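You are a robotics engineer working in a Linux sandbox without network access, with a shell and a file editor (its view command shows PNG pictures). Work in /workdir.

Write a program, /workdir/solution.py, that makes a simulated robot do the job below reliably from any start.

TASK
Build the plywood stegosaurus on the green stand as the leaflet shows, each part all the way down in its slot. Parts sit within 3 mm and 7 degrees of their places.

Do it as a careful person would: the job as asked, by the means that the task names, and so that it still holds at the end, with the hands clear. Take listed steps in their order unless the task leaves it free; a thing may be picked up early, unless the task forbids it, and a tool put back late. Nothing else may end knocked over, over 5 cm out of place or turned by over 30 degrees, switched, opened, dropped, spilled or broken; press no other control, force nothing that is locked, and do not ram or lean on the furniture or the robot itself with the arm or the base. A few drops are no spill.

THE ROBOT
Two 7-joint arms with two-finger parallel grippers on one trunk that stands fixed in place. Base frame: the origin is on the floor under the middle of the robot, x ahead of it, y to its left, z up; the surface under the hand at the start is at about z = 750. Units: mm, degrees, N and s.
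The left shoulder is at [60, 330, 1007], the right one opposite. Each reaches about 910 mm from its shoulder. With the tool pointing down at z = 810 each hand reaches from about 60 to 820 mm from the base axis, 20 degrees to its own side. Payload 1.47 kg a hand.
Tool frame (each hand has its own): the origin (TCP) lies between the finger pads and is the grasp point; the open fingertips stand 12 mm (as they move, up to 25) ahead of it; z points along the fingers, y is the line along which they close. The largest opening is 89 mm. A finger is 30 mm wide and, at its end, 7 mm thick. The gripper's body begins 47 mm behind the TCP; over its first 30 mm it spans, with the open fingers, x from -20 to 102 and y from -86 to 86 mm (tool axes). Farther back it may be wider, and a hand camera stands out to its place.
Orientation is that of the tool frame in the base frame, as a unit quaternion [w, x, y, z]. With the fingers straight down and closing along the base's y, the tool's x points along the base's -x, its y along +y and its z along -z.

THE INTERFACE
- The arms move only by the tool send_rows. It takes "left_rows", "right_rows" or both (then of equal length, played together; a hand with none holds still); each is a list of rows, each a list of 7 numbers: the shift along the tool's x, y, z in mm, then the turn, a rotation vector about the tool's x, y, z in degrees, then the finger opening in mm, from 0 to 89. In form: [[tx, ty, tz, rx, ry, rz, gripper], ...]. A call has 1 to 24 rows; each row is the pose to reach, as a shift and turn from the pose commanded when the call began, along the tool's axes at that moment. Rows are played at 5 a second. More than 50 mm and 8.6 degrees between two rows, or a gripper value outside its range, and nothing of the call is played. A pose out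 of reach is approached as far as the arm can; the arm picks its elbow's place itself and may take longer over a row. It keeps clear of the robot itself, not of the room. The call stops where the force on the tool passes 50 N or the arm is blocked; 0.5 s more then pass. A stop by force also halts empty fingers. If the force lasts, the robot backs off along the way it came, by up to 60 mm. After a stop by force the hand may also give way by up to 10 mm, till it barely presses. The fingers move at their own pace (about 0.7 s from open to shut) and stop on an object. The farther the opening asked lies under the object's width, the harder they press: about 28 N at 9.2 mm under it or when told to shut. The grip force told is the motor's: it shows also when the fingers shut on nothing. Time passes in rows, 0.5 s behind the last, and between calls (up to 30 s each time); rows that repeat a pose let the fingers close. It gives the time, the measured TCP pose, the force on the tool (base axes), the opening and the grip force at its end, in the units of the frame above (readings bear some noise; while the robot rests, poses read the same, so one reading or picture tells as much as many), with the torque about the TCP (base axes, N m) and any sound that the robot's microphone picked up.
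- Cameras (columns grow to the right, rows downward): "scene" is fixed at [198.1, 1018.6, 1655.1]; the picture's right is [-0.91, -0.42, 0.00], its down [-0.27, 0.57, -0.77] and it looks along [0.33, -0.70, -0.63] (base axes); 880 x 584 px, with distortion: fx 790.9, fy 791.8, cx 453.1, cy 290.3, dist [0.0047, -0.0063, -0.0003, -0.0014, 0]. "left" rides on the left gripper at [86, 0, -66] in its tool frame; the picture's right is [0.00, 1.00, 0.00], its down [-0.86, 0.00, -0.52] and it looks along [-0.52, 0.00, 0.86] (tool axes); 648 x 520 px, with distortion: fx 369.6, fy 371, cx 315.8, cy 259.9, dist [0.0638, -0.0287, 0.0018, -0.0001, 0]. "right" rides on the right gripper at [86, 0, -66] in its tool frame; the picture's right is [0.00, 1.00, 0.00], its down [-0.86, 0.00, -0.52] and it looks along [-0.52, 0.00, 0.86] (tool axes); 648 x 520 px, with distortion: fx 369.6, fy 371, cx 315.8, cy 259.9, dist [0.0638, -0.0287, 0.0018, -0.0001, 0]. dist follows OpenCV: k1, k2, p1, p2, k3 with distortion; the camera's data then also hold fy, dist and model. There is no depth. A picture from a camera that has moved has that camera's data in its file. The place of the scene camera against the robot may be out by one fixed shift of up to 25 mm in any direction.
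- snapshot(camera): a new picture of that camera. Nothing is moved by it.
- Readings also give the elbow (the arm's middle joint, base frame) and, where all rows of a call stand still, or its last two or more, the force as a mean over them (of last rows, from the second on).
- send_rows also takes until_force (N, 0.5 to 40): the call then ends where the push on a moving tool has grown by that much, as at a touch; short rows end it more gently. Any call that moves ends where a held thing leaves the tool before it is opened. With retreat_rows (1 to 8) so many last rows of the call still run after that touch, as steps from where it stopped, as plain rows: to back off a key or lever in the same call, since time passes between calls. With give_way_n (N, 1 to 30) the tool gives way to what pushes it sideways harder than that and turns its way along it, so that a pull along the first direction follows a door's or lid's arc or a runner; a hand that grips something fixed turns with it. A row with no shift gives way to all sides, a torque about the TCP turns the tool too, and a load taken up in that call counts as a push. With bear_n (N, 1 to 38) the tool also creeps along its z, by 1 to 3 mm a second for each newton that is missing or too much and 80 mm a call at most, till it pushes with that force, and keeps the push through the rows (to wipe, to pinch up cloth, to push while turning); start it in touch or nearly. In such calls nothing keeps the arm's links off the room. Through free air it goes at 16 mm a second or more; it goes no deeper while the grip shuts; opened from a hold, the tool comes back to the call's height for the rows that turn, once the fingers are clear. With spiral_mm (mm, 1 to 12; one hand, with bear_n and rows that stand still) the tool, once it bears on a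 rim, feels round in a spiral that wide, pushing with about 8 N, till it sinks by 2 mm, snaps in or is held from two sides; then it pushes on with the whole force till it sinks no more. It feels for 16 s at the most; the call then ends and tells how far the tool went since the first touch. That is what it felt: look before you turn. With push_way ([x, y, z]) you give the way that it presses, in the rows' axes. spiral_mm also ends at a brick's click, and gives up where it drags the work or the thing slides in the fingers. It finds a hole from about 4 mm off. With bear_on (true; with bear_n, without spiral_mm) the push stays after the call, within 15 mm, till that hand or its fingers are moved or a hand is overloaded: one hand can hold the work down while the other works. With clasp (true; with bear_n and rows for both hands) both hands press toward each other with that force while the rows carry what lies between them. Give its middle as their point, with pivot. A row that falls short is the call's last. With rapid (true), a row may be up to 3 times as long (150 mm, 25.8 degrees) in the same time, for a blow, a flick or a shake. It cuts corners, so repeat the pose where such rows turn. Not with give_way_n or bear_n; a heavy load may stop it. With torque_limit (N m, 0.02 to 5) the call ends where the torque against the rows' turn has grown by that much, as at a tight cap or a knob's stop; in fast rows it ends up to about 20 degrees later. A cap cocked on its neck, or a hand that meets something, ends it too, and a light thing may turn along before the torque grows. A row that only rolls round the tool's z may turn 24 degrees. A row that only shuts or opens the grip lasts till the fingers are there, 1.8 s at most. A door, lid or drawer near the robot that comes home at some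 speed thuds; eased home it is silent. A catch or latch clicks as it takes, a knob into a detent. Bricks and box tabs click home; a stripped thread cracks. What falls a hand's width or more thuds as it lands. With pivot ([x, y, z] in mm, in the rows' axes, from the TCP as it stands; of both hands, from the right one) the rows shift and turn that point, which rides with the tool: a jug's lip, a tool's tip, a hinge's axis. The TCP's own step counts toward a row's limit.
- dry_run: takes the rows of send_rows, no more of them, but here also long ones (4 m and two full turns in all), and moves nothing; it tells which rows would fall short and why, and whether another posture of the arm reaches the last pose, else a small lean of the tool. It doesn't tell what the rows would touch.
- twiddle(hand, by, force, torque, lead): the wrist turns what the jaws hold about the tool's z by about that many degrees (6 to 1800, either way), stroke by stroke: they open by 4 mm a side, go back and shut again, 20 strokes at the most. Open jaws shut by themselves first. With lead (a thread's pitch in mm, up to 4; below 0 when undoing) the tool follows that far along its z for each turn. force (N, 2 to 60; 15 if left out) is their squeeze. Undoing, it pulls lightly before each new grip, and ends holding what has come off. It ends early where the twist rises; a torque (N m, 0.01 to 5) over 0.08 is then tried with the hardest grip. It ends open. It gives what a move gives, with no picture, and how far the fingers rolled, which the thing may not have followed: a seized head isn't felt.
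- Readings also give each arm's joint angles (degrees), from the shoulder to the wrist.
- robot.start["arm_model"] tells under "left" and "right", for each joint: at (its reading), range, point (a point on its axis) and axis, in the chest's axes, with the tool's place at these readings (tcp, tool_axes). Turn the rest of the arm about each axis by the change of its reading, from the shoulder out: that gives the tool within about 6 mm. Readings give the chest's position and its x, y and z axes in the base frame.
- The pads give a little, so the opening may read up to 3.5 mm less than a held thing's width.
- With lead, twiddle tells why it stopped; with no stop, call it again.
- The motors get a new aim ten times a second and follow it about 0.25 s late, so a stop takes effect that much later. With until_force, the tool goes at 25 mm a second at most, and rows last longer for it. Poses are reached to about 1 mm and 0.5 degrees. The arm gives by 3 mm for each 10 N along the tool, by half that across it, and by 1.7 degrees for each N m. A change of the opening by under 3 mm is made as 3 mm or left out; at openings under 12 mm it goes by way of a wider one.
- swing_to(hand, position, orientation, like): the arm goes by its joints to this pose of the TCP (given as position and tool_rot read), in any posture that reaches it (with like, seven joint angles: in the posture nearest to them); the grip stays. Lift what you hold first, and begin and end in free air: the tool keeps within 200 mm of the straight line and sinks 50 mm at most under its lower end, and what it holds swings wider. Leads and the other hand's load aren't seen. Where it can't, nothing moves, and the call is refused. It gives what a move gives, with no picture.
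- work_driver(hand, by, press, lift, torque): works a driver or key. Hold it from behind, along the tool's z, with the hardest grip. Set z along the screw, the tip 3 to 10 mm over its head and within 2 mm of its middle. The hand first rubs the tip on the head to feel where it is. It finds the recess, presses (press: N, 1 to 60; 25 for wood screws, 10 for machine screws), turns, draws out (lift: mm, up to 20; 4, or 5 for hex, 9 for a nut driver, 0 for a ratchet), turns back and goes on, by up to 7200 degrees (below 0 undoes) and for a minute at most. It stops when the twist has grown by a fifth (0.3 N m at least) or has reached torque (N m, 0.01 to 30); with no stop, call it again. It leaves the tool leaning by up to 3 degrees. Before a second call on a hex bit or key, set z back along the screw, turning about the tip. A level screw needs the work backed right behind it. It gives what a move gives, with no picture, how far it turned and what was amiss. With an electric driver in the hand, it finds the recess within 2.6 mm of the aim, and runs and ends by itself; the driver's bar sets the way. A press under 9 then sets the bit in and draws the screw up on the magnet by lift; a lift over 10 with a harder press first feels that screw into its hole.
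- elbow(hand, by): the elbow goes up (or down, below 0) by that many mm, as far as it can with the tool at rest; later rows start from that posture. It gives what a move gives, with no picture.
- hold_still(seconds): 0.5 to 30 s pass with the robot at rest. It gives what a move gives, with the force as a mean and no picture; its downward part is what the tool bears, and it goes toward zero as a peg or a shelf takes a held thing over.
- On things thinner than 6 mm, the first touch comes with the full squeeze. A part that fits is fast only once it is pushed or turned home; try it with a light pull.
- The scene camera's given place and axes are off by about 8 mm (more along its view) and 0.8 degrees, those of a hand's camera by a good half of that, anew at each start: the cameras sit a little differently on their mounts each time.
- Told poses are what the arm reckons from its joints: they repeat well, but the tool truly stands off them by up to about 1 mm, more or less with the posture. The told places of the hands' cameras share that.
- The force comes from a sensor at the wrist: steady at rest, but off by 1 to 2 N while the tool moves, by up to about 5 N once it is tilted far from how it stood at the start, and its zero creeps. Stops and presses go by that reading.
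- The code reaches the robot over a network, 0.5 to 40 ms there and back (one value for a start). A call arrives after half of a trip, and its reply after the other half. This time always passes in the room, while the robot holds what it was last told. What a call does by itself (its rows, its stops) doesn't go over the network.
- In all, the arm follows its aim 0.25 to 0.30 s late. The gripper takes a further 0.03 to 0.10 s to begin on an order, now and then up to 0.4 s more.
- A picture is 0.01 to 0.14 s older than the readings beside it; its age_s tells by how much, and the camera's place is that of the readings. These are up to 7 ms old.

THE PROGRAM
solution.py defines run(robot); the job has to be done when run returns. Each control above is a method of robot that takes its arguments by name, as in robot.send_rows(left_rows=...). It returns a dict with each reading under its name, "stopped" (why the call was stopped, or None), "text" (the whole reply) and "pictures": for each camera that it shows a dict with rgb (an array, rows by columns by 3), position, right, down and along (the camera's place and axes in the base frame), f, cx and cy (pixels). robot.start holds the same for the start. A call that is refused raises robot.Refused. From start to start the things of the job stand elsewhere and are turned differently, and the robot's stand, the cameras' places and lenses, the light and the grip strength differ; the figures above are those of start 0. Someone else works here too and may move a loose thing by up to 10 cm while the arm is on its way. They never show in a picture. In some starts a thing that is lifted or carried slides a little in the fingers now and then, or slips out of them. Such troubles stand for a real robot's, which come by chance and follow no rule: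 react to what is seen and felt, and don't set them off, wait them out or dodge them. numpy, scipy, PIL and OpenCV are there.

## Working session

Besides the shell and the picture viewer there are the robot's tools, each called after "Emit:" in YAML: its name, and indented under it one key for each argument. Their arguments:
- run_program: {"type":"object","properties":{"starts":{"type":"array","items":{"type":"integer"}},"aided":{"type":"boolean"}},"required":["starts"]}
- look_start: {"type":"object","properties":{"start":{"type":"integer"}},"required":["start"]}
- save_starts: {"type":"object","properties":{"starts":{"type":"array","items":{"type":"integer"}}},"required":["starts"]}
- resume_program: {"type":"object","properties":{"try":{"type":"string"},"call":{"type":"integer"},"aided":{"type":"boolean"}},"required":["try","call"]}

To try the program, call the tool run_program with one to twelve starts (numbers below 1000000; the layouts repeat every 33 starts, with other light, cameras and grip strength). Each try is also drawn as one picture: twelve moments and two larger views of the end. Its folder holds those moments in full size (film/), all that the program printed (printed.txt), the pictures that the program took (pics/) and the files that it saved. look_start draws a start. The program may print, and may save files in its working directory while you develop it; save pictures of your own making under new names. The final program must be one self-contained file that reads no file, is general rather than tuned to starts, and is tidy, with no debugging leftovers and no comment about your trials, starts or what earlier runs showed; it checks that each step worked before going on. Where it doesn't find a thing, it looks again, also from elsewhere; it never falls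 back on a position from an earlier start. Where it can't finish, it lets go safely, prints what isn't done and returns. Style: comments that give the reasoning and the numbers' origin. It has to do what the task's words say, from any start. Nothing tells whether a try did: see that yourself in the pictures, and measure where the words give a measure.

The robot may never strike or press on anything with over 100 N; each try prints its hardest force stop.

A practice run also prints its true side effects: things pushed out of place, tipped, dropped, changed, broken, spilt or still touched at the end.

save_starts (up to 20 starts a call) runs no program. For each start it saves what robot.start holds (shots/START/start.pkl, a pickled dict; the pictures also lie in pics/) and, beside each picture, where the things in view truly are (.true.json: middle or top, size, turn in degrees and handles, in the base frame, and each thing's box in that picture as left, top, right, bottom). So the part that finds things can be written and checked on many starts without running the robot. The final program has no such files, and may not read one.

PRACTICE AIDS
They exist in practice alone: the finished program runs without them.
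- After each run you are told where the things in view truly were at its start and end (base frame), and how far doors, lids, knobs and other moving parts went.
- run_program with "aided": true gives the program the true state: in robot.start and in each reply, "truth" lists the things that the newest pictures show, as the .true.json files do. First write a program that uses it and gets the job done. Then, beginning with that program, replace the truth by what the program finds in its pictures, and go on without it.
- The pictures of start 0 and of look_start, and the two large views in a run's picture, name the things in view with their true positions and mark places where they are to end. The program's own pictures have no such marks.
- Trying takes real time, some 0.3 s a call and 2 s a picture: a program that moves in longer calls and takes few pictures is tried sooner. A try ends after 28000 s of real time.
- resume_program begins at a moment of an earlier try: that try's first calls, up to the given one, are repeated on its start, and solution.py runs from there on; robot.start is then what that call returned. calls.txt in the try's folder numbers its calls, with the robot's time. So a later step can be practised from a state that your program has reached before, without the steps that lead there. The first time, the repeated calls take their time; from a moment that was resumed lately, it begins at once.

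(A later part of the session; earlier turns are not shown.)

```bash
cd /workdir && ls -la . src dev && wc -l src/*.py && cat dev/build.sh
```

```text
.:
total 128
drwxr-xr-x  8 agent agent  4096 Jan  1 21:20 .
drwxr-xr-x 22 root  root   4096 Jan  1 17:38 ..
drwxr-xr-x  2 agent agent  4096 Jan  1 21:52 dev
-rw-r--r--  1 agent agent     0 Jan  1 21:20 log.txt
drwxr-xr-x  2 agent agent  4096 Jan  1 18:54 pics
-rw-r--r--  1 agent agent 15859 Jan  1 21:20 rec.pkl
drwxr-xr-x 26 agent agent  4096 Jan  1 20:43 runs
drwxr-xr-x 35 agent agent  4096 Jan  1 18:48 shots
-rw-r--r--  1 agent agent 75755 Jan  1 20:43 solution.py
drwxr-xr-x  2 agent agent  4096 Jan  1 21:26 src
drwxr-xr-x  3 agent agent  4096 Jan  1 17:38 start0

dev:
total 200
drwxr-xr-x 2 agent agent  4096 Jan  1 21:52 .
drwxr-xr-x 8 agent agent  4096 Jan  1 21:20 ..
-rw-r--r-- 1 agent agent  1674 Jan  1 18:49 base0.py
-rw-r--r-- 1 agent agent  1979 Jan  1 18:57 base1.py
-rw-r--r-- 1 agent agent   281 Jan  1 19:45 bb.py
-rw-r--r-- 1 agent agent  2016 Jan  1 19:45 bb2.py
-rwxr-xr-x 1 agent agent   173 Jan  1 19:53 build.sh
-rw-r--r-- 1 agent agent  1631 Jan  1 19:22 calib0.py
-rw-r--r-- 1 agent agent  1380 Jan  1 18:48 cam.py
-rw-r--r-- 1 agent agent  1190 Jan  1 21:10 colstat.py
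-rw-r--r-- 1 agent agent  1523 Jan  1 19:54 e1.py
-rw-r--r-- 1 agent agent   537 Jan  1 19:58 e2.py
-rw-r--r-- 1 agent agent  1226 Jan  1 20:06 e3.py
-rw-r--r-- 1 agent agent   866 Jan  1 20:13 e4.py
-rw-r--r-- 1 agent agent  1686 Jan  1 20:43 e5.py
-rw-r--r-- 1 agent agent  2599 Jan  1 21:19 e6.py
-rw-r--r-- 1 agent agent  2566 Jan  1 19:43 flat.py
-rw-r--r-- 1 agent agent  2293 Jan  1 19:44 flat2.py
-rw-r--r-- 1 agent agent  3180 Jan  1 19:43 flatposes.pkl
-rw-r--r-- 1 agent agent   982 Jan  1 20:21 gripsim.py
-rw-r--r-- 1 agent agent   567 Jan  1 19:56 h1.py
-rw-r--r-- 1 agent agent  1422 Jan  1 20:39 harness.py
-rw-r--r-- 1 agent agent   986 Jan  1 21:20 kd.py
-rw-r--r-- 1 agent agent  2574 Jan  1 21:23 kin.py
-rw-r--r-- 1 agent agent  1476 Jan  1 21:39 kin1.py
-rw-r--r-- 1 agent agent  1097 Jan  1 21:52 kin2.py
-rw-r--r-- 1 agent agent 27092 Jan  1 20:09 layouts.pkl
-rw-r--r-- 1 agent agent  2270 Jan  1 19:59 layouts.py
-rw-r--r-- 1 agent agent  1350 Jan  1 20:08 leaf.py
-rw-r--r-- 1 agent agent  1145 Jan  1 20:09 leaf2.py
-rw-r--r-- 1 agent agent  2244 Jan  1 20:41 lib.py
-rw-r--r-- 1 agent agent   900 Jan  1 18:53 mont.py
-rw-r--r-- 1 agent agent   457 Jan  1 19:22 mount0.pkl
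-rw-r--r-- 1 agent agent   634 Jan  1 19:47 pr.py
-rw-r--r-- 1 agent agent  1081 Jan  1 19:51 pr2.py
-rw-r--r-- 1 agent agent  1261 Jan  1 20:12 pushsim.py
-rw-r--r-- 1 agent agent   944 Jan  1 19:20 rect.py
-rw-r--r-- 1 agent agent  1048 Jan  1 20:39 replay.py
-rw-r--r-- 1 agent agent  2740 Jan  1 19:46 rk.py
-rw-r--r-- 1 agent agent  1254 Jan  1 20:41 rp.py
-rw-r--r-- 1 agent agent  2566 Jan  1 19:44 shapefit.py
-rw-r--r-- 1 agent agent   795 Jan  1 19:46 sk.py
-rw-r--r-- 1 agent agent   701 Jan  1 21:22 surv.py
-rw-r--r-- 1 agent agent   869 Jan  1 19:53 t1.py

src:
total 140
drwxr-xr-x 2 agent agent  4096 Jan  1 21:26 .
drwxr-xr-x 8 agent agent  4096 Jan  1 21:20 ..
-rw-r--r-- 1 agent agent  2099 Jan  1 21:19 10_geometry.py
-rw-r--r-- 1 agent agent  7992 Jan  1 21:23 20_shapes.py
-rw-r--r-- 1 agent agent  9221 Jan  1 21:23 25_kit.py
-rw-r--r-- 1 agent agent 12288 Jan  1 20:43 30_vision.py
-rw-r--r-- 1 agent agent  9804 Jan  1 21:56 40_arm.py
-rw-r--r-- 1 agent agent  8586 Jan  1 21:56 45_travel.py
-rw-r--r-- 1 agent agent  5297 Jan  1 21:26 50_finding.py
-rw-r--r-- 1 agent agent  6621 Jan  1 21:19 55_bench.py
-rw-r--r-- 1 agent agent  8301 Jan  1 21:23 58_search.py
-rw-r--r-- 1 agent agent  6666 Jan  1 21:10 60_stand.py
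-rw-r--r-- 1 agent agent 11669 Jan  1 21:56 65_grasping.py
-rw-r--r-- 1 agent agent 10782 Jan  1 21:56 70_handling.py
-rw-r--r-- 1 agent agent  5487 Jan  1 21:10 75_building.py
-rw-r--r-- 1 agent agent  1637 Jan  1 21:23 80_run.py
    78 src/10_geometry.py
   177 src/20_shapes.py
   170 src/25_kit.py
   230 src/30_vision.py
   200 src/40_arm.py
   186 src/45_travel.py
    97 src/50_finding.py
   131 src/55_bench.py
   152 src/58_search.py
   135 src/60_stand.py
   240 src/65_grasping.py
   213 src/70_handling.py
   116 src/75_building.py
    43 src/80_run.py
  2168 total
#!/bin/bash
# usage: build.sh [extra files...]
cd /workdir; cat src/[0-9]*.py "$@" > solution.py; python3 -m py_compile solution.py && wc -l solution.py; rm -rf __pycache__
```

```bash
cd /workdir && cat src/10_geometry.py src/20_shapes.py src/25_kit.py
```

```text
import copy
import functools
import heapq
import itertools

import cv2
import numpy as np
from scipy import ndimage
from scipy.spatial.distance import cdist
from scipy.spatial.transform import Rotation

# ----------------------------------------------------------------------------------------------
# Poses: 4 x 4 matrices, in mm and degrees
# ----------------------------------------------------------------------------------------------


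def shift(x=0.0, y=0.0, z=0.0):
    pose = np.eye(4)
    pose[:3, 3] = x, y, z
    return pose


def turn(x=0.0, y=0.0, z=0.0):
    """The pose that turns by this rotation vector."""
    pose = np.eye(4)
    pose[:3, :3] = cv2.Rodrigues(np.radians([float(x), float(y), float(z)]))[0]
    return pose


def inverse(pose):
    back = np.eye(4)
    back[:3, :3] = pose[:3, :3].T
    back[:3, 3] = -pose[:3, :3].T @ pose[:3, 3]
    return back


def carry(pose, points):
    """Points given in a frame, as seen from the frame in which its pose is given."""
    return np.asarray(points, float) @ pose[:3, :3].T + pose[:3, 3]


def from_step(step):
    """The pose for six numbers: a shift, then a rotation vector."""
    return shift(*step[:3]) @ turn(*step[3:6])


def to_step(pose):
    return np.r_[pose[:3, 3], Rotation.from_matrix(pose[:3, :3]).as_rotvec(degrees=True)]


def from_axes(position, axes):
    """The pose with these three axes, which are squared up as they come rounded."""
    left, _, right = np.linalg.svd(np.array(axes, float).T)
    pose = shift(*position)
    pose[:3, :3] = left @ right
    return pose


def unit(vectors):
    vectors = np.asarray(vectors, float)
    return vectors / np.maximum(np.linalg.norm(vectors, axis=-1, keepdims=True), 1e-12)


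def wrap(angle):
    return (angle + 180.0) % 360.0 - 180.0


def heading(pose):
    """Where the pose's x axis points, seen from above."""
    return np.degrees(np.arctan2(pose[1, 0], pose[0, 0]))


def distance(a, b):
    """How far two poses are apart, in mm and in degrees."""
    step = to_step(inverse(a) @ b)
    return np.linalg.norm(step[:3]), np.linalg.norm(step[3:])


# ----------------------------------------------------------------------------------------------
# Shapes: everything on the table is made of flat slabs
# ----------------------------------------------------------------------------------------------

# Colours of level, lit surfaces, as multiples of the grey table top's red, green and blue.
PAINTS = {
    "table": (1.0, 1.0, 1.0),
    "wood": (1.45, 1.22, 0.88),
    "edge": (0.72, 0.50, 0.38),
    "rack": (0.68, 0.50, 0.41),
    "green": (0.73, 1.00, 0.53),
    "label": (1.45, 1.35, 1.05),
    "paper": (2.0, 1.9, 1.7),
    "hole": (0.22, 0.28, 0.18),
    "eye": (0.36, 0.27, 0.21),
    "red": (1.15, 0.34, 0.31),
    "orange": (1.55, 0.84, 0.33),
    "yellow": (1.45, 1.15, 0.44),
    "hand": (0.25, 0.25, 0.25),
}
PAINT = {name: number for number, name in enumerate(PAINTS)}
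LOG_PAINTS = np.log(np.array(list(PAINTS.values())))

# A slab's outline lies in the first two axes of its own frame and its thickness along the third.
LEVEL = np.eye(4)  # outline in the body's x and y
UPRIGHT = turn(x=90)  # outline in the body's x and z
ACROSS = turn(z=90) @ turn(x=90)  # outline in the body's y and z


def cross2(a, b):
    return a[..., 0] * b[..., 1] - a[..., 1] * b[..., 0]


def rectangle(x0, x1, y0, y1):
    return [(x0, y0), (x1, y0), (x1, y1), (x0, y1)]


def mirrored(half):
    """The whole outline of a symmetrical part from its right half."""
    return list(half) + [(-x, z) for x, z in reversed(half) if x != 0]


class Slab:
    """An outline with a thickness. With none it is a mark on a surface: a label, an eye."""

    def __init__(self, outline, low, high, frame, face, side=None):
        outline = np.array(outline, float)
        if cross2(outline, np.roll(outline, -1, 0)).sum() < 0:
            outline = outline[::-1]
        self.outline, self.low, self.high, self.frame = outline, low, high, frame
        self.face, self.side = PAINT[face], PAINT[side or face]
        self.runs = np.roll(outline, -1, 0) - outline
        self.outward = unit(self.runs[:, ::-1] * (1, -1))
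        self.least = np.r_[outline.min(0), low] - 0.01
        self.most = np.r_[outline.max(0), high] + 0.01

    def corners(self):
        return carry(self.frame, [(*xy, w) for w in (self.low, self.high) for xy in self.outline])

    def rim(self, spacing):
        """Points along the outline."""
        counts = np.ceil(np.linalg.norm(self.runs, axis=1) / spacing).astype(int)
        return np.array([start + run * k / n for start, run, n in zip(self.outline, self.runs, counts)
                         for k in range(n)])

    def grid(self, spacing):
        """Points all over the inside of the outline."""
        points = np.mgrid[self.least[0] + spacing / 2:self.most[0]:spacing,
                          self.least[1] + spacing / 2:self.most[1]:spacing].reshape(2, -1).T
        return points[self.covers(points)]

    def lifted(self, points, levels):
        """Points of the outline's plane at these levels of the thickness, in the body's frame."""
        return carry(self.frame, np.vstack([np.c_[points, np.full(len(points), w)] for w in levels]))

    def dots(self):
        """Points all over the surface, too close for a fingertip to get between them."""
        walls = np.unique(np.linspace(self.low, self.high, int((self.high - self.low) / 10) + 2))
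        return np.vstack([self.lifted(self.rim(4), walls), self.lifted(self.grid(6.5), {self.low, self.high})])

    def edges_facing(self, eye):
        """Both ends of every edge of a face that is turned to the eye (slab's frame)."""
        lit = ((eye[:2] - self.outline) * self.outward).sum(1) > 0
        rims = [np.c_[self.outline, np.full(len(lit), w)] for w in (self.low, self.high)]
        starts, ends = [], []
        for rim, seen in zip(rims, (eye[2] < self.low, eye[2] > self.high)):
            keep = np.full(len(lit), seen) | (lit & (self.high > self.low))
            starts.append(rim[keep])
            ends.append(np.roll(rim, -1, 0)[keep])
        keep = (lit | np.roll(lit, 1)) & (self.high > self.low)
        return np.vstack(starts + [rims[0][keep]]), np.vstack(ends + [rims[1][keep]])

    def covers(self, points):
        """Whether the outline encloses these points."""
        above = self.outline[:, 1] > points[:, 1:2]
        spans = above != np.roll(above, -1, 1)
        left = cross2(self.runs, points[:, None, :2] - self.outline) * self.runs[:, 1] > 0
        return (spans & left).sum(1) % 2 == 1

    def hit(self, eye, rays):
        """The rays that meet the slab, how far along, the paint and the normal there."""
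        rays = np.where(np.abs(rays) < 1e-9, 1e-9, rays)
        a, b = (self.least - eye) / rays, (self.most - eye) / rays
        enter, leave = np.minimum(a, b).max(1), np.maximum(a, b).min(1)
        near = np.flatnonzero((leave > enter) & (leave > 0))
        rays = rays[near]
        far = np.full(len(near), np.inf)
        paint, normal = np.full(len(near), self.face), np.zeros((len(near), 3))
        if len(near) and not self.low <= eye[2] <= self.high:
            upper = eye[2] > self.high
            along = ((self.high if upper else self.low) - eye[2]) / rays[:, 2]
            far = np.where((along > 0) & self.covers(eye + rays * along[:, None]), along, np.inf)
            normal[:, 2] = 1 if upper else -1
        lit = np.flatnonzero(((eye[:2] - self.outline) * self.outward).sum(1) > 0)
        if len(near) and len(lit) and self.high > self.low:
            offset, flat = self.outline[lit] - eye[:2], rays[:, None, :2]
            slant = cross2(flat, self.runs[lit]) + 1e-12
            along, share = cross2(offset, self.runs[lit]) / slant, cross2(offset, flat) / slant
            depth = eye[2] + along * rays[:, 2:]
            along[(along <= 0) | (share < 0) | (share > 1)
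                  | (depth < self.low) | (depth > self.high)] = np.inf
            wall = along.min(1) < far
            far[wall], paint[wall] = along.min(1)[wall], self.side
            normal[wall] = np.c_[self.outward[lit[along.argmin(1)[wall]]], np.zeros(wall.sum())]
        return near, far, paint, normal


def box(x0, x1, y0, y1, z0, z1, paint):
    return Slab(rectangle(x0, x1, y0, y1), z0, z1, LEVEL, paint)


class Body:
    """A rigid thing. Its pose is kept relative to what it rests on or is held by."""

    def __init__(self, name, slabs=(), parent=None, local=np.eye(4)):
        self.name, self.slabs, self.parent, self.local = name, list(slabs), parent, local.copy()

    @property
    def pose(self):
        return self.local if self.parent is None else self.parent.pose @ self.local

    def put(self, pose, parent=None):
        self.parent = parent
        self.local = pose.copy() if parent is None else inverse(parent.pose) @ pose

    def lineage(self):
        return [self] + (self.parent.lineage() if self.parent else [])

    def corners(self):
        return np.vstack([slab.corners() for slab in self.slabs])

    def dots(self):
        return np.vstack([slab.dots() for slab in self.slabs])

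    @property
    def middle(self):
        return carry(self.pose, (self.corners.min(0) + self.corners.max(0)) / 2)


def cast(eye, rays, bodies):
    """What each ray meets first: distance, number of the body (or -1), paint and normal."""
    far, owner = np.full(len(rays), np.inf), np.full(len(rays), -1)
    paint, normal = np.full(len(rays), PAINT["table"]), np.tile([0.0, 0.0, 1.0], (len(rays), 1))
    for number, body in enumerate(bodies):
        pose = body.pose
        for slab in body.slabs:
            frame = pose @ slab.frame
            near, along, colour, facing = slab.hit(carry(inverse(frame), eye), rays @ frame[:3, :3])
            first = along < far[near]
            near = near[first]
            far[near], owner[near], paint[near] = along[first], number, colour[first]
            normal[near] = facing[first] @ frame[:3, :3].T
    return far, owner, paint, normal




# ----------------------------------------------------------------------------------------------
# The kit. All sizes were measured by fitting outlines to close pictures of the parts.
# A part's frame: x across its face, y through its thickness, z up, origin in the middle of its foot.
# ----------------------------------------------------------------------------------------------

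TABLE = 750.0
PLY = 5.0
SLOT = 2.75  # half the width of every slot
MOUTH = 4.25  # half its width at the lead-in, which is 2.6 deep


def foot_slot(mouth, depth):
    """The right half of a slot that is open downward, from its ceiling to its mouth."""
    return [(0, mouth + depth), (SLOT, mouth + depth), (SLOT, mouth + 2.6), (MOUTH, mouth)]


def plate_notch(top):
    """The notch 14 mm beside a rib's middle that takes a back plate, and the rib's crown."""
    return [(16.75, top - 4.8), (16.75, top - 13), (11.25, top - 13), (11.25, top - 2.9),
            (9.75, top - 0.5), (0, top)]


def leg(apart, crotch, hip, top):
    """A leg frame whose 12 mm tabs stand this far from its middle."""
    return [(0, crotch), (apart - 11, crotch - 4.5), (apart - 4, crotch / 2), (apart - 6, 11),
            (apart - 6, 1), (apart - 5, 0), (apart + 5, 0), (apart + 6, 1), (apart + 6, 11),
            (apart + 9, 13), (apart + 6, crotch / 2), (hip, crotch + 8), (hip - 3, top - 14),
            (hip - 11, top), (MOUTH, top), (SLOT, top - 2.6), (SLOT, top - 14), (0, top - 14)]


HALF_OUTLINES = {
    "hind leg": leg(23, 60.5, 30, 115),
    "foreleg": leg(16, 52.3, 24, 101),
    "long rib": foot_slot(43.1, 11.1) + [(18.1, 42.7), (21.1, 21.1), (19.1, 0), (25.6, 0),
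                                         (30.1, 27.9), (29.8, 56.2), (27, 65.9), (20.9, 72.5),
                                         (18.1, 73.6)] + plate_notch(76.4),
    "plain rib": foot_slot(34.1, 11.1) + [(16.1, 33.7), (19.1, 16.8), (17.1, 0), (23.6, 0),
                                          (28.1, 22.1), (27.8, 47), (25.1, 55.9), (19.4, 61.9),
                                          (10.9, 64.8), (0, 65.4)],
    "short rib": foot_slot(25.1, 11.1) + [(14.1, 24.7), (17.1, 12.1), (15.1, 0), (21.6, 0),
                                          (26.1, 17), (25.8, 38.1), (23.5, 47.9),
                                          (17.9, 54.8)] + plate_notch(58.4),
    "wide ring": foot_slot(12, 11.1) + [(8.5, 11.7), (11.6, 5.8), (9.7, 0), (15.6, 0), (20.1, 9),
                                        (19.8, 23.1), (18, 30.9), (14, 36.1), (8, 38.7), (0, 39.3)],
    "narrow ring": foot_slot(6.1, 11.1) + [(5.4, 5.9), (8.7, 2.7), (6.6, 0), (10.8, 0), (15.1, 5.8),
                                           (14.9, 17), (13.4, 23.9), (10.4, 28.5), (5.9, 30.8),
                                           (0, 31.3)],
    "spikes": foot_slot(0, 10.1) + [(11, 0), (12, 14.1), (26.1, 48.1), (24.6, 49.2), (4, 22.1),
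                                    (0, 21.2)],
    "large plate": foot_slot(0, 10.1) + [(12, 0), (23, 22), (22, 31.2), (2, 52), (0, 52)],
    "small plate": foot_slot(0, 10.1) + [(12, 0), (20, 17.8), (19, 25.2), (2, 42), (0, 42)],
}
FACE_PAINTS = {"spikes": "yellow", "large plate": "red", "small plate": "orange"}

# The backbone from tail to neck: x, its upper and its lower edge. Notches go half way through.
SPINE = np.array([(-218, 38, 34), (-198, 40, 22), (-172, 39, 19), (-145, 41.8, 19.8),
                  (-116, 50, 24), (-84, 60, 30), (-40, 67, 37), (0, 68, 38), (40, 62, 32),
                  (84, 46, 16), (114, 29, 5), (140, 18, 0), (160, 16, 0)], float)
NOTCHES = (-198, -172, -144, -116, -56, -28, 0, 28, 56, 114)
LEGS_AT = 84  # the two notches in the lower edge, and the holes in the stand
PEG_AT = 152

# The skull's origin is in the mouth of its socket.
SKULL_OUTLINE = [(-14, 0), (30.7, 0), (37.6, 3), (36.6, 9), (20.7, 16), (6.3, 24), (-8, 24), (-15, 16)]
SKULL_THICKNESS = 15.7


def notch_floor(x):
    return np.interp(x, SPINE[:, 0], SPINE[:, 1:].mean(1))


def spine_edge(column, notches):
    """The upper (column 1) or lower (column 2) edge of the backbone with its notches cut in."""
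    inward = -2.6 if column == 1 else 2.6
    points = [(x, z) for x, z in SPINE[:, [0, column]] if min(abs(x - n) for n in notches) > MOUTH]
    for n in notches:
        rim = np.interp(n + np.array([-MOUTH, -SLOT, SLOT, MOUTH]), SPINE[:, 0], SPINE[:, column])
        first = sum(x < n for x, _ in points)
        points[first:first] = [(n - MOUTH, rim[0]), (n - SLOT, rim[1] + inward),
                               (n - SLOT, notch_floor(n)), (n + SLOT, notch_floor(n)),
                               (n + SLOT, rim[2] + inward), (n + MOUTH, rim[3])]
    return points


def arc(x, y, radius, angles):
    return [(x + radius * np.cos(a), y + radius * np.sin(a)) for a in np.radians(angles)]


def part_slabs(kind):
    if kind == "backbone":
        outline = spine_edge(2, (-LEGS_AT, LEGS_AT)) + spine_edge(1, NOTCHES)[::-1]
        peg = [(PEG_AT + x, z) for x, z in ((-6, 17.4), (6, 16.2), (6, 29), (4.5, 32), (-4.5, 32), (-6, 29))]
        return [Slab(outline, -PLY / 2, PLY / 2, UPRIGHT, "wood", "edge"),
                Slab(peg, -PLY / 2, PLY / 2, UPRIGHT, "edge")]
    if kind == "skull":
        half, eye = SKULL_THICKNESS / 2, arc(9.3, 15.7, 3.4, range(0, 360, 45))
        return [Slab(SKULL_OUTLINE, -half, half, UPRIGHT, "wood", "edge")] + [
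            Slab(eye, side, side, UPRIGHT, "eye") for side in (-half - 0.1, half + 0.1)]
    return [Slab(mirrored(HALF_OUTLINES[kind]), -PLY / 2, PLY / 2, UPRIGHT,
                 FACE_PAINTS.get(kind, "wood"), "edge")]


def stand_slabs():
    """The stand's frame: x toward the head, origin under its middle. The label is at -y."""
    outline = []
    for quarter, (x, y) in enumerate(((105, 25), (-105, 25), (-105, -25), (105, -25))):
        outline += arc(x, y, 30, 90 * quarter + np.arange(0, 91, 18))
    holes = [rectangle(x - SLOT, x + SLOT, side * y - 6.25, side * y + 6.25)
             for x, y in ((-LEGS_AT, 23), (LEGS_AT, 16)) for side in (-1, 1)]
    return [Slab(outline, 0, 20, LEVEL, "green"),
            Slab(rectangle(-45, 45, -50, -36), 20.1, 20.1, LEVEL, "label")] + [
        Slab(hole, 20.1, 20.1, LEVEL, "hole") for hole in holes]


def rack_slabs(length, width, grooves):
    """A base 8 mm thick with a pair of rails along x for each groove (its y and its half width)."""
    slabs = [box(-length / 2, length / 2, -width / 2, width / 2, 0, 8, "rack")]
    for y, half in grooves:
        for inner in (y + half, y - half - 4.7):
            slabs.append(box(5 - length / 2, length / 2 - 5, inner, inner + 4.7, 8, 17, "rack"))
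    return slabs


def holder_slabs():
    return [box(-110, 110, -30, 30, 0, 8, "rack")] + [
        box(x - 2.4, x + 2.4, -14, 14, 8, top, "rack") for x, top in ((-LEGS_AT, 65), (LEGS_AT, 51))]


def leaflet_slabs(margin=0):
    """An A3 board that leans back by 30 degrees; the origin is under the middle of its lower edge."""
    return [Slab(rectangle(-210 - margin, 210 + margin, 0, 297), 0, 0, shift(z=5.5) @ turn(x=60), "paper")]


# How the kit comes laid out: each rack's shape, and its parts with their x, y and z in it.
RACKS = {
    "bone rack": (rack_slabs(270, 160, [(y, 2.9) for y in (-60, -20, 20, 60)]),
                  [(kind, x, y, 8) for y, row in ((-60, ("short rib", "wide ring", "plain rib")),
                                                  (-20, ("wide ring", "spikes", "foreleg")),
                                                  (20, ("narrow ring", "short rib", "long rib")),
                                                  (60, ("spikes", "plain rib", "hind leg")))
                   for x, kind in zip((-92, 0, 92), row)]),
    "plate rack": (rack_slabs(160, 220, [(70, 2.9), (20, 2.9), (-30, 2.9), (-80, 8.4)]),
                   [("large plate", -40, 70, 8), ("small plate", 40, 70, 8),
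                    ("small plate", -40, 20, 8), ("small plate", 40, 20, 8),
                    ("small plate", -40, -30, 8), ("large plate", 40, -30, 8)]),
    "holder": (holder_slabs(), [("backbone", 0, 0, 12)]),
}

LEG_FOOT = 10.0  # the height of the holes' floors
SPINE_BASE = LEG_FOOT + 101 - notch_floor(-LEGS_AT)  # the hind leg's notch ends 101 above its foot


def slot_ceiling(kind):
    return HALF_OUTLINES[kind][0][1]


def leaflet_steps():
    """The build in the leaflet's order: each part, the step that it goes on, and its seat there."""
    steps = [("hind leg", None, shift(-LEGS_AT, 0, LEG_FOOT) @ turn(z=90)),
             ("foreleg", None, shift(LEGS_AT, 0, LEG_FOOT) @ turn(z=90)),
             ("backbone", None, shift(z=SPINE_BASE))]
    for kind, places in (("long rib", [0]), ("plain rib", [28, -28]), ("short rib", [56, -56]),
                         ("wide ring", [114, -116]), ("narrow ring", [-144]), ("spikes", [-172, -198])):
        steps += [(kind, 2, shift(x, 0, notch_floor(x) - slot_ceiling(kind)) @ turn(z=90)) for x in places]
    for kind, rib in (("large plate", 3), ("small plate", 6), ("small plate", 7)):
        floor = HALF_OUTLINES[steps[rib][0]][-1][1] - 13
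        steps += [(kind, rib, shift(x, 0, floor - slot_ceiling(kind)) @ turn(z=90)) for x in (14, -14)]
    return steps + [("skull", 2, shift(PEG_AT, 0, 17.5))]
```

```bash
cd /workdir && cat src/30_vision.py src/40_arm.py
```

```text
# ----------------------------------------------------------------------------------------------
# Vision: the edges of the shapes are laid over a picture and shifted till they match it
# ----------------------------------------------------------------------------------------------

# Log colours are compared as brightness and two hues. Hue counts threefold: shade leaves it alone.
TONES = np.array([[1 / 3, 1 / 3, 1 / 3], [2.1, 0.0, -2.1], [-1.2, 2.4, -1.2]]).T
UPRIGHT_SHADE = 0.40  # an upright face is this much darker (log) than a level one
EDGE_NOISE = 1.0  # px; generous, since the errors of neighbouring samples go together
GAMMA = 2.2


def camera_pose(picture):
    return from_axes(picture["position"], [picture[axis] for axis in ("right", "down", "along")])


class View:
    """A hand camera's picture, freed of distortion, with the frames that it hangs on.

    told is the tool's pose by the arm's own reckoning, tool where the fit finds it to have been,
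    mount the camera on it, and hands are the bodies of the robot that may hide something.
    """

    def __init__(self, picture, told, mount):
        self.told, self.tool, self.mount, self.hands = told, Body("tool", local=told), mount, []
        self.focal = np.array([picture["f"], picture.get("fy", picture["f"])], float)
        self.centre = np.array([picture["cx"], picture["cy"]], float)
        lens = np.array([[self.focal[0], 0, self.centre[0]], [0, self.focal[1], self.centre[1]],
                         [0, 0, 1]])
        self.size = np.array(picture["rgb"].shape[1::-1])
        maps = cv2.initUndistortRectifyMap(lens, np.array(picture.get("dist", [0.0] * 5), float),
                                           None, lens, tuple(self.size), cv2.CV_32FC1)
        self.rgb = cv2.remap(picture["rgb"], *maps, cv2.INTER_CUBIC, borderMode=cv2.BORDER_REPLICATE)
        self.valid = ((maps[0] > 4) & (maps[0] < self.size[0] - 5)
                      & (maps[1] > 4) & (maps[1] < self.size[1] - 5))

    def enter(self):
        """The camera's pose; one mount serves all views of an arm, so it is hung on this one."""
        self.mount.parent = self.tool
        return self.mount.pose

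    def tones(self):
        """The picture as brightness and hues; the offset keeps the grain of dark places down."""
        return np.log(self.rgb.astype(np.float32) + 8) @ TONES.astype(np.float32)

    def pixels(self, seen):
        """Where points in the camera's frame show."""
        return seen[..., :2] / np.maximum(seen[..., 2:], 1.0) * self.focal + self.centre

    def project(self, points):
        return self.pixels(carry(inverse(self.enter()), points))

    def rays(self, pixels):
        flat = (pixels - self.centre) / self.focal
        return unit(np.c_[flat, np.ones(len(flat))]) @ self.enter()[:3, :3].T

    def shows(self, pixels):
        whole = np.clip(np.rint(pixels), 0, self.size - 1).astype(int)
        return self.valid[whole[..., 1], whole[..., 0]]


def sample(image, pixels):
    pixels = pixels.astype(np.float32)
    return cv2.remap(image, pixels[..., 0], pixels[..., 1], cv2.INTER_LINEAR,
                     borderMode=cv2.BORDER_REPLICATE)


class Edges:
    """Points along the edges of some bodies that a view should show, with the step in colour."""

    def __init__(self, view, bodies, scene, spacing=4.0):
        self.view, self.bodies = view, list(bodies)
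        camera = view.enter()
        owner, local, tangent = self.spread(camera, spacing)
        self.owner, self.local = owner, local
        seen = self.seen()
        pixels = view.pixels(seen)
        across = unit((view.pixels(seen + 0.1 * tangent) - pixels)[:, ::-1] * (1, -1))
        keep = np.flatnonzero((seen[:, 2] > 30) & view.shows(pixels))

        # Seven rays a point: is it hidden, and how far does one even surface show on each side?
        offsets = np.array([-3.0, -1.7, -0.7, 0.0, 0.7, 1.7, 3.0])
        probes = pixels[keep, None] + offsets[:, None] * across[keep, None]
        others = [body for body in scene if body not in self.bodies]
        far, _, paint, normal = cast(camera[:3, 3], view.rays(probes.reshape(-1, 2)),
                                     self.bodies + others + view.hands)
        far, paint = far.reshape(-1, 7), paint.reshape(-1, 7)
        shade = UPRIGHT_SHADE * (1 - np.clip(normal[:, 2], 0, 1)).reshape(-1, 7, 1)
        tone = (LOG_PAINTS[paint] - shade) @ TONES
        depth = np.linalg.norm(seen[keep], axis=1)
        step = tone[:, 4] - tone[:, 2]
        even, wide = (np.abs(tone[:, pair] - tone[:, [2, 4]]).max((1, 2)) < 0.12 for pair in ([1, 5], [0, 6]))
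        good = ((far[:, 3] > depth - 0.5) & (far[:, [2, 4]].min(1) < depth + 8) & even
                & (paint != PAINT["hand"]).all(1) & (np.linalg.norm(step, axis=1) > 0.2))
        keep = keep[good]
        self.owner, self.local, self.across = owner[keep], local[keep], across[keep]
        self.step = step[good]
        # Where only the shading differs, the light decides how strong the edge is; a close
        # neighbour blurs into it.
        self.trust = np.where(np.abs(self.step[:, 1:]).max(1) < 0.25, 0.4, 1.0) * np.where(wide[good], 1.0, 0.5)
        self.found = self.strength = None

    def spread(self, camera, spacing):
        """Points so many pixels apart along all edges: their body, place on it and direction."""
        owners, places, tangents = [np.zeros(0, int)], [np.zeros((0, 3))], [np.zeros((0, 3))]
        for number, body in enumerate(self.bodies):
            for slab in body.slabs:
                frame = inverse(camera) @ body.pose @ slab.frame
                starts, ends = slab.edges_facing(inverse(frame)[:3, 3])
                a, b = carry(frame, starts), carry(frame, ends)
                length = np.linalg.norm(self.view.pixels(b) - self.view.pixels(a), axis=1)
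                length = np.clip(length, 1e-6, 1000)
                counts = np.where(length > 4, np.ceil((length - 3.9) / spacing), 0).astype(int)
                edge = np.repeat(np.arange(len(counts)), counts)
                index = np.arange(len(edge)) - np.repeat(np.cumsum(counts) - counts, counts)
                share = 0.5 + (index - (counts[edge] - 1) / 2) * spacing / length[edge]
                owners.append(np.full(len(edge), number))
                places.append(carry(slab.frame, starts[edge] + (ends - starts)[edge] * share[:, None]))
                tangents.append(unit(b - a)[edge])
        return np.concatenate(owners), np.vstack(places), np.vstack(tangents)

    def seen(self):
        """The points in the camera's frame, with the bodies where they are now thought to be."""
        back = inverse(self.view.enter())
        poses = np.array([back @ body.pose for body in self.bodies])[self.owner]
        return np.einsum("nij,nj->ni", poses[:, :3, :3], self.local) + poses[:, :3, 3]

    def likeness(self, steps):
        """0 to 1: how well measured colour steps (..., point, 3) agree with the expected ones."""
        size = np.linalg.norm(self.step, axis=1)
        along = np.maximum((steps * self.step).sum(-1) / size, 0)
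        agreement = along ** 2 / ((steps ** 2).sum(-1) + 1e-4)
        return agreement * np.tanh(along / (0.5 * size))

    def search(self, reach):
        """Look up to so many pixels across each edge for the best matching colour step."""
        self.strength, self.found = np.zeros(len(self.owner)), np.zeros((len(self.owner), 2))
        if not len(self.owner):
            return
        pixels = self.view.pixels(self.seen())
        offsets = np.arange(-reach - 4, reach + 4.1, 0.5)
        line = pixels + offsets[:, None, None] * self.across
        along = self.across[:, ::-1] * (1, -1)
        image = self.view.rgb.astype(np.float32)
        strip = sum(sample(image, line + k * along) for k in (-1.2, 0, 1.2)) / 3
        tones = np.log(strip + 8) @ TONES
        likeness = self.likeness(tones[8:] - tones[:-8])[4:-4]

        # The edge lies where the light changes fastest from the one colour to the other.
        light = cv2.GaussianBlur((strip / 255) ** GAMMA, (1, 7), 1.2)
        change = unit(light[8:] - light[:-8])[4:-4]
        slope = light[2:] - light[:-2]
        before, here, after = ((slope[7 + k:len(slope) - 7 + k] * change).sum(-1) for k in (-1, 0, 1))
        offsets = offsets[8:-8]
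        merit = likeness * (here >= before) * (here > after) * (here > 0)
        best = (merit * (1 - 0.4 * (offsets[:, None] / reach) ** 2)).argmax(0), np.arange(len(pixels))
        bend = np.minimum(before[best] + after[best] - 2 * here[best], -1e-9)
        offset = offsets[best[0]] + 0.5 * np.clip((before[best] - after[best]) / (2 * bend), -1, 1)
        self.found = pixels + offset[:, None] * self.across
        self.strength = np.where(merit[best] > 0.2, merit[best], 0.0)

    def misses(self):
        return ((self.view.pixels(self.seen()) - self.found) * self.across).sum(1)

    def slopes(self, frame):
        """How the misses change with a small step (mm, degrees) of a frame, in its own axes."""
        seen, camera = self.seen(), self.view.enter()
        moved = np.array([frame in body.lineage() for body in self.bodies], float)[self.owner]
        moved -= frame in self.view.mount.lineage()
        scaled = self.across * self.view.focal / seen[:, 2:]
        push = np.c_[scaled, -(scaled * seen[:, :2]).sum(1) / seen[:, 2]] * moved[:, None]
        into = inverse(frame.pose) @ camera
        push = push @ into[:3, :3].T
        return np.c_[push, np.radians(np.cross(carry(into, seen), push))]


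class Fit:
    """Moves the free frames till the bodies' edges match the views.

    free maps each frame to how far it may be off (three shifts and three turns in its own axes,
    0 for none). The search across the edges narrows from round to round, by reaches (px).
    """

    def __init__(self, views, bodies, scene, free, reaches=(8, 4, 2), spacing=4.0):
        self.frames = list(free)
        self.before = [frame.local.copy() for frame in self.frames]
        self.leeway = np.maximum(np.concatenate([free[frame] for frame in self.frames] + [[]]), 1e-4)
        for reach in reaches:
            self.edges = [Edges(view, bodies, scene, spacing) for view in views]
            for edges in self.edges:
                edges.search(reach)
            for width in (0.6, 0.4, 0.3, 0.25) if self.frames else ():
                self.improve(max(width * reach, 0.6))

    def improve(self, width):
        """One Gauss-Newton step; edge points that miss by much more than width (px) drop out."""
        offsets = [to_step(inverse(old) @ frame.local) for old, frame in zip(self.before, self.frames)]
        self.normal = np.diag(self.leeway ** -2.0)
        pull = self.normal @ np.concatenate(offsets)
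        for edges in self.edges:
            misses = edges.misses()
            weight = edges.strength * edges.trust / (1 + (misses / width) ** 2) ** 2 / EDGE_NOISE ** 2
            slopes = np.hstack([edges.slopes(frame) for frame in self.frames])
            self.normal += slopes.T @ (slopes * weight[:, None])
            pull += slopes.T @ (weight * misses)
        steps = -np.linalg.solve(self.normal, pull).reshape(-1, 6)
        for frame, step in zip(self.frames, steps):
            frame.local = frame.local @ from_step(step)

    def count(self, body=None, tolerance=1.2):
        """How many edge points (of one body, or of all) were found in place, and how many should be."""
        found = total = 0.0
        for edges in self.edges:
            weight = edges.trust * (edges.owner == edges.bodies.index(body) if body else 1)
            found += weight @ ((edges.strength > 0) & (np.abs(edges.misses()) < tolerance))
            total += weight.sum()
        return found, total

    def matched(self, body=None, tolerance=1.2):
        """The share that was found; a few points alone make a low share."""
        found, total = self.count(body, tolerance)
        return found / (total + 8)

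    def doubt(self, frame):
        """The standard error of a free frame's six numbers."""
        first = 6 * self.frames.index(frame)
        return np.sqrt(np.diag(np.linalg.inv(self.normal)))[first:first + 6]

    def undo(self):
        for frame, old in zip(self.frames, self.before):
            frame.local = old.copy()


# ----------------------------------------------------------------------------------------------
# The arms
# ----------------------------------------------------------------------------------------------

DOWN = turn(y=180)  # the tool pointing down, its camera on the side of the robot
WIDE_OPEN = 89.0
ROWS_PER_SECOND, ROWS_PER_CALL = 5, 24
STRETCH = 641.0  # shoulder to wrist; 649 with a straight elbow, which the arm never quite makes
JOINT_MARGIN = 8.0


class Failed(Exception):
    """A step that didn't work out."""


class Chain:
    """An arm's joints, after robot.start["arm_model"]: for planning what it can reach."""

    def __init__(self, model, chest):
        self.at, self.limits = np.array(model["at"]), np.array(model["range"])
        self.points = carry(chest, model["point"])
        self.axes = unit(model["axis"]) @ chest[:3, :3].T
        self.tool = chest @ from_axes(model["tcp"], model["tool_axes"])
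        self.shoulder = self.points[0]

    def forward(self, joints):
        """The tool's pose, and a point on each joint's axis and its direction."""
        moved, points, axes = np.eye(4), np.empty((7, 3)), np.empty((7, 3))
        for k, angle in enumerate(np.radians(joints - self.at)):
            axes[k] = moved[:3, :3] @ self.axes[k]
            points[k] = moved[:3, :3] @ self.points[k] + moved[:3, 3]
            joint = np.eye(4)
            joint[:3, :3] = cv2.Rodrigues(self.axes[k] * angle)[0]
            joint[:3, 3] = self.points[k] - joint[:3, :3] @ self.points[k]
            moved = moved @ joint
        return moved @ self.tool, points, axes

    def solve(self, pose, seed=None):
        """Joint angles for a pose, or None. The third joint stays put, which keeps the elbow up."""
        if np.linalg.norm(carry(pose, (0, 0, -247)) - self.shoulder) > STRETCH + 80:
            return None
        joints = self.rough(pose) if seed is None else np.array(seed, float)
        used = [0, 1, 3, 4, 5, 6]
        for _ in range(40):
            tool, points, axes = self.forward(joints)
            twist = cv2.Rodrigues(pose[:3, :3] @ tool[:3, :3].T)[0].ravel()
            miss = np.r_[pose[:3, 3] - tool[:3, 3], 300 * twist]
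            if np.abs(miss).max() < 0.3:
                break
            slopes = np.c_[np.cross(axes, tool[:3, 3] - points), 300 * axes][used].T
            step = np.degrees(np.linalg.solve(slopes.T @ slopes + 60 * np.eye(6), slopes.T @ miss))
            joints[used] += step * min(1.0, 25 / np.abs(step).max())
        else:
            return None
        if seed is None:
            joints = wrap(joints)
        bent = np.linalg.norm(points[4] - self.shoulder) < STRETCH
        return joints if bent and self.ease(joints) > JOINT_MARGIN else None

    def ease(self, joints):
        """Degrees to the nearest joint limit, or to a straight wrist, at which the arm loses a freedom."""
        return min(*(joints - self.limits[:, 0]), *(self.limits[:, 1] - joints), abs(joints[5]) - 5)

    def rough(self, pose):
        """A half bent arm that faces the pose, with its last joint turned about right."""
        joints = np.array([0.0, 10.0, 0.0, 110.0, 0.0, 80.0, 0.0])
        now = self.forward(joints)[0][:3, 3] - self.shoulder
        goal = carry(pose, (0, 0, -200)) - self.shoulder
        joints[0] = self.axes[0, 2] * wrap(np.degrees(np.arctan2(goal[1], goal[0])
                                                      - np.arctan2(now[1], now[0])))
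        tool, _, axes = self.forward(joints)
        joints[6] = np.degrees(np.arctan2(np.cross(tool[:3, 0], pose[:3, 0]) @ axes[6],
                                          tool[:3, 0] @ pose[:3, 0]))
        return joints


def finger_lead(gap):
    """How far the fingertips stand ahead of the TCP; measured by touching the table."""
    return np.interp(gap, [0, 16, 40, 65, 89], [24.5, 25.4, 24.4, 20.3, 12.2])


def hand_boxes(gap):
    """The hand as boxes in the tool's frame (x, y and z from and to), from pictures of it."""
    tip, inner = finger_lead(gap), gap / 2
    boxes = [(36, 113, -14, 14, -128, -64),  # camera
             (-58, -30, -14, 14, -121, -81),  # socket at the back
             (-31, 31, -53, 53, -90, -45), (-38, 38, -53, 53, -185, -90)]  # housing
    for x, near, far, back, front in ((15, inner, inner + 7, tip - 42, tip),  # pad
                                      (9, inner, inner + 14, tip - 50, tip - 10),
                                      (16, inner, inner + 26, -50, tip - 40),  # links
                                      (8, inner, 53 + 0.4 * gap, -90, -29 - 0.15 * gap)):
        boxes += [(-x, x, near, far, back, front), (-x, x, -far, -near, back, front)]
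    return np.array(boxes, float)


def between(a, b, reach, angle):
    """Poses along the straight way from a to b, at most reach mm and angle degrees apart."""
    step = to_step(inverse(a) @ b)
    count = max(np.linalg.norm(step[:3]) / reach, np.linalg.norm(step[3:]) / angle, 1)
    count = int(np.ceil(count - 1e-6))
    return [a @ from_step(step * k / count) for k in range(1, count + 1)]


class Arm:
    """One arm with its gripper and camera."""

    def __init__(self, robot, side):
        self.robot, self.side, self.other, self.held = robot, side, None, None
        start = robot.start
        chest = from_axes(start["chest position"], start["chest axes"])
        self.chain = Chain(start["arm_model"][side], chest)
        self.tool = Body("tool")  # what a held part rides on
        self.opening = WIDE_OPEN  # as asked; self.gap is as read
        self.reserved = []  # poses, with their joints, that the other arm is to keep clear of
        self.read(start)
        self.mount = Body("mount", local=inverse(self.pose) @ camera_pose(start["pictures"][side]))

    def read(self, reply):
        w, *vector = reply[self.side + "_tool_rot"]
        self.pose = shift(*reply[self.side + "_position"])
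        self.pose[:3, :3] = Rotation.from_quat([*vector, w]).as_matrix()
        self.tool.local = self.pose
        self.joints = np.array(reply[self.side + "_joint angles"], float)
        self.gap = reply[self.side + "_finger_gap"]
        self.force = np.array(reply[self.side + "_contact_force"], float)
        self.stopped = reply.get("stopped")
        if self.held and self.gap < 1.0:
            part = self.let_go()
            raise Failed(f"the {part.name} slipped out of the fingers")

    def hold(self, part, grip):
        self.held, part.parent, part.local = part, self.tool, inverse(grip)

    def let_go(self):
        """The held part stays behind where it is now, on nothing known."""
        part, self.held = self.held, None
        part.put(part.pose)
        return part

    def reserve(self, *poses):
        """Stay where you are, with room to go to these poses."""
        stations = [(pose, self.chain.solve(pose, self.joints)) for pose in poses]
        self.reserved = [(self.pose, self.joints)] + [each for each in stations if each[1] is not None]

    def play(self, poses, **options):
        """Play these poses as rows. They count from the measured pose, so errors don't add up."""
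        for first in range(0, len(poses), ROWS_PER_CALL):
            back = inverse(self.pose)
            rows = [[*map(float, to_step(back @ pose)), float(self.opening)]
                    for pose in poses[first:first + ROWS_PER_CALL]]
            self.read(self.robot.send_rows(**{self.side + "_rows": rows}, **options))
            if self.stopped or distance(self.pose, poses[first + len(rows) - 1])[0] > 8:
                return False
        return True

    def move(self, *corners, speed=200.0, **options):
        """Go straight from corner to corner, at this speed in mm/s."""
        poses, reach = [], speed / ROWS_PER_SECOND
        for a, b in zip([self.pose, *corners], corners):
            if not np.allclose(a, b):
                poses += between(a, b, reach, min(7.5, reach / 2))
        return self.play(poses, **options)

    def set_fingers(self, opening):
        if opening != self.opening:
            self.opening = opening
            self.play([self.pose])

    def swing(self, pose, joints):
        """Go by the joints. The robot refuses a wide swing, so that is made in two halves."""
        x, y, z, w = Rotation.from_matrix(pose[:3, :3]).as_quat()
        try:
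            self.read(self.robot.swing_to(hand=self.side, position=pose[:3, 3].tolist(),
                                          orientation=[w, x, y, z], like=joints.tolist()))
        except self.robot.Refused:
            half = (self.joints + joints) / 2
            return (np.abs(joints - half).max() > 8 and self.swing(self.chain.forward(half)[0], half)
                    and self.swing(pose, joints))
        return not self.stopped

    def look(self):
        """A picture, once the arm has come to rest."""
        self.read(self.robot.hold_still(seconds=0.5))
        picture = self.robot.snapshot(camera=self.side)["pictures"][self.side]
        view = View(picture, self.pose, self.mount)
        view.hands = [self.shape(view.tool, own=True), self.other.shape(Body("tool", local=self.other.pose))]
        return view

    def shape(self, tool, own=False):
        """The hand as a body, 1 mm too large all round: nothing is measured next to its image."""
        boxes = hand_boxes(self.gap)[1 if own else 0:] + (-1, 1, -1, 1, -1, 1)
        return Body("hand", [box(*sides, "hand") for sides in boxes], tool)

    def aimed(self, target, away, bearing, elevation, roll=0.0):
        """The tool's pose that puts the camera so far from the target, and so high in that bearing."""
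        camera = (shift(*target) @ turn(z=bearing) @ turn(y=90 - elevation) @ shift(z=away)
                  @ turn(x=180) @ turn(z=roll - 90))
        return camera @ inverse(self.mount.local)
```

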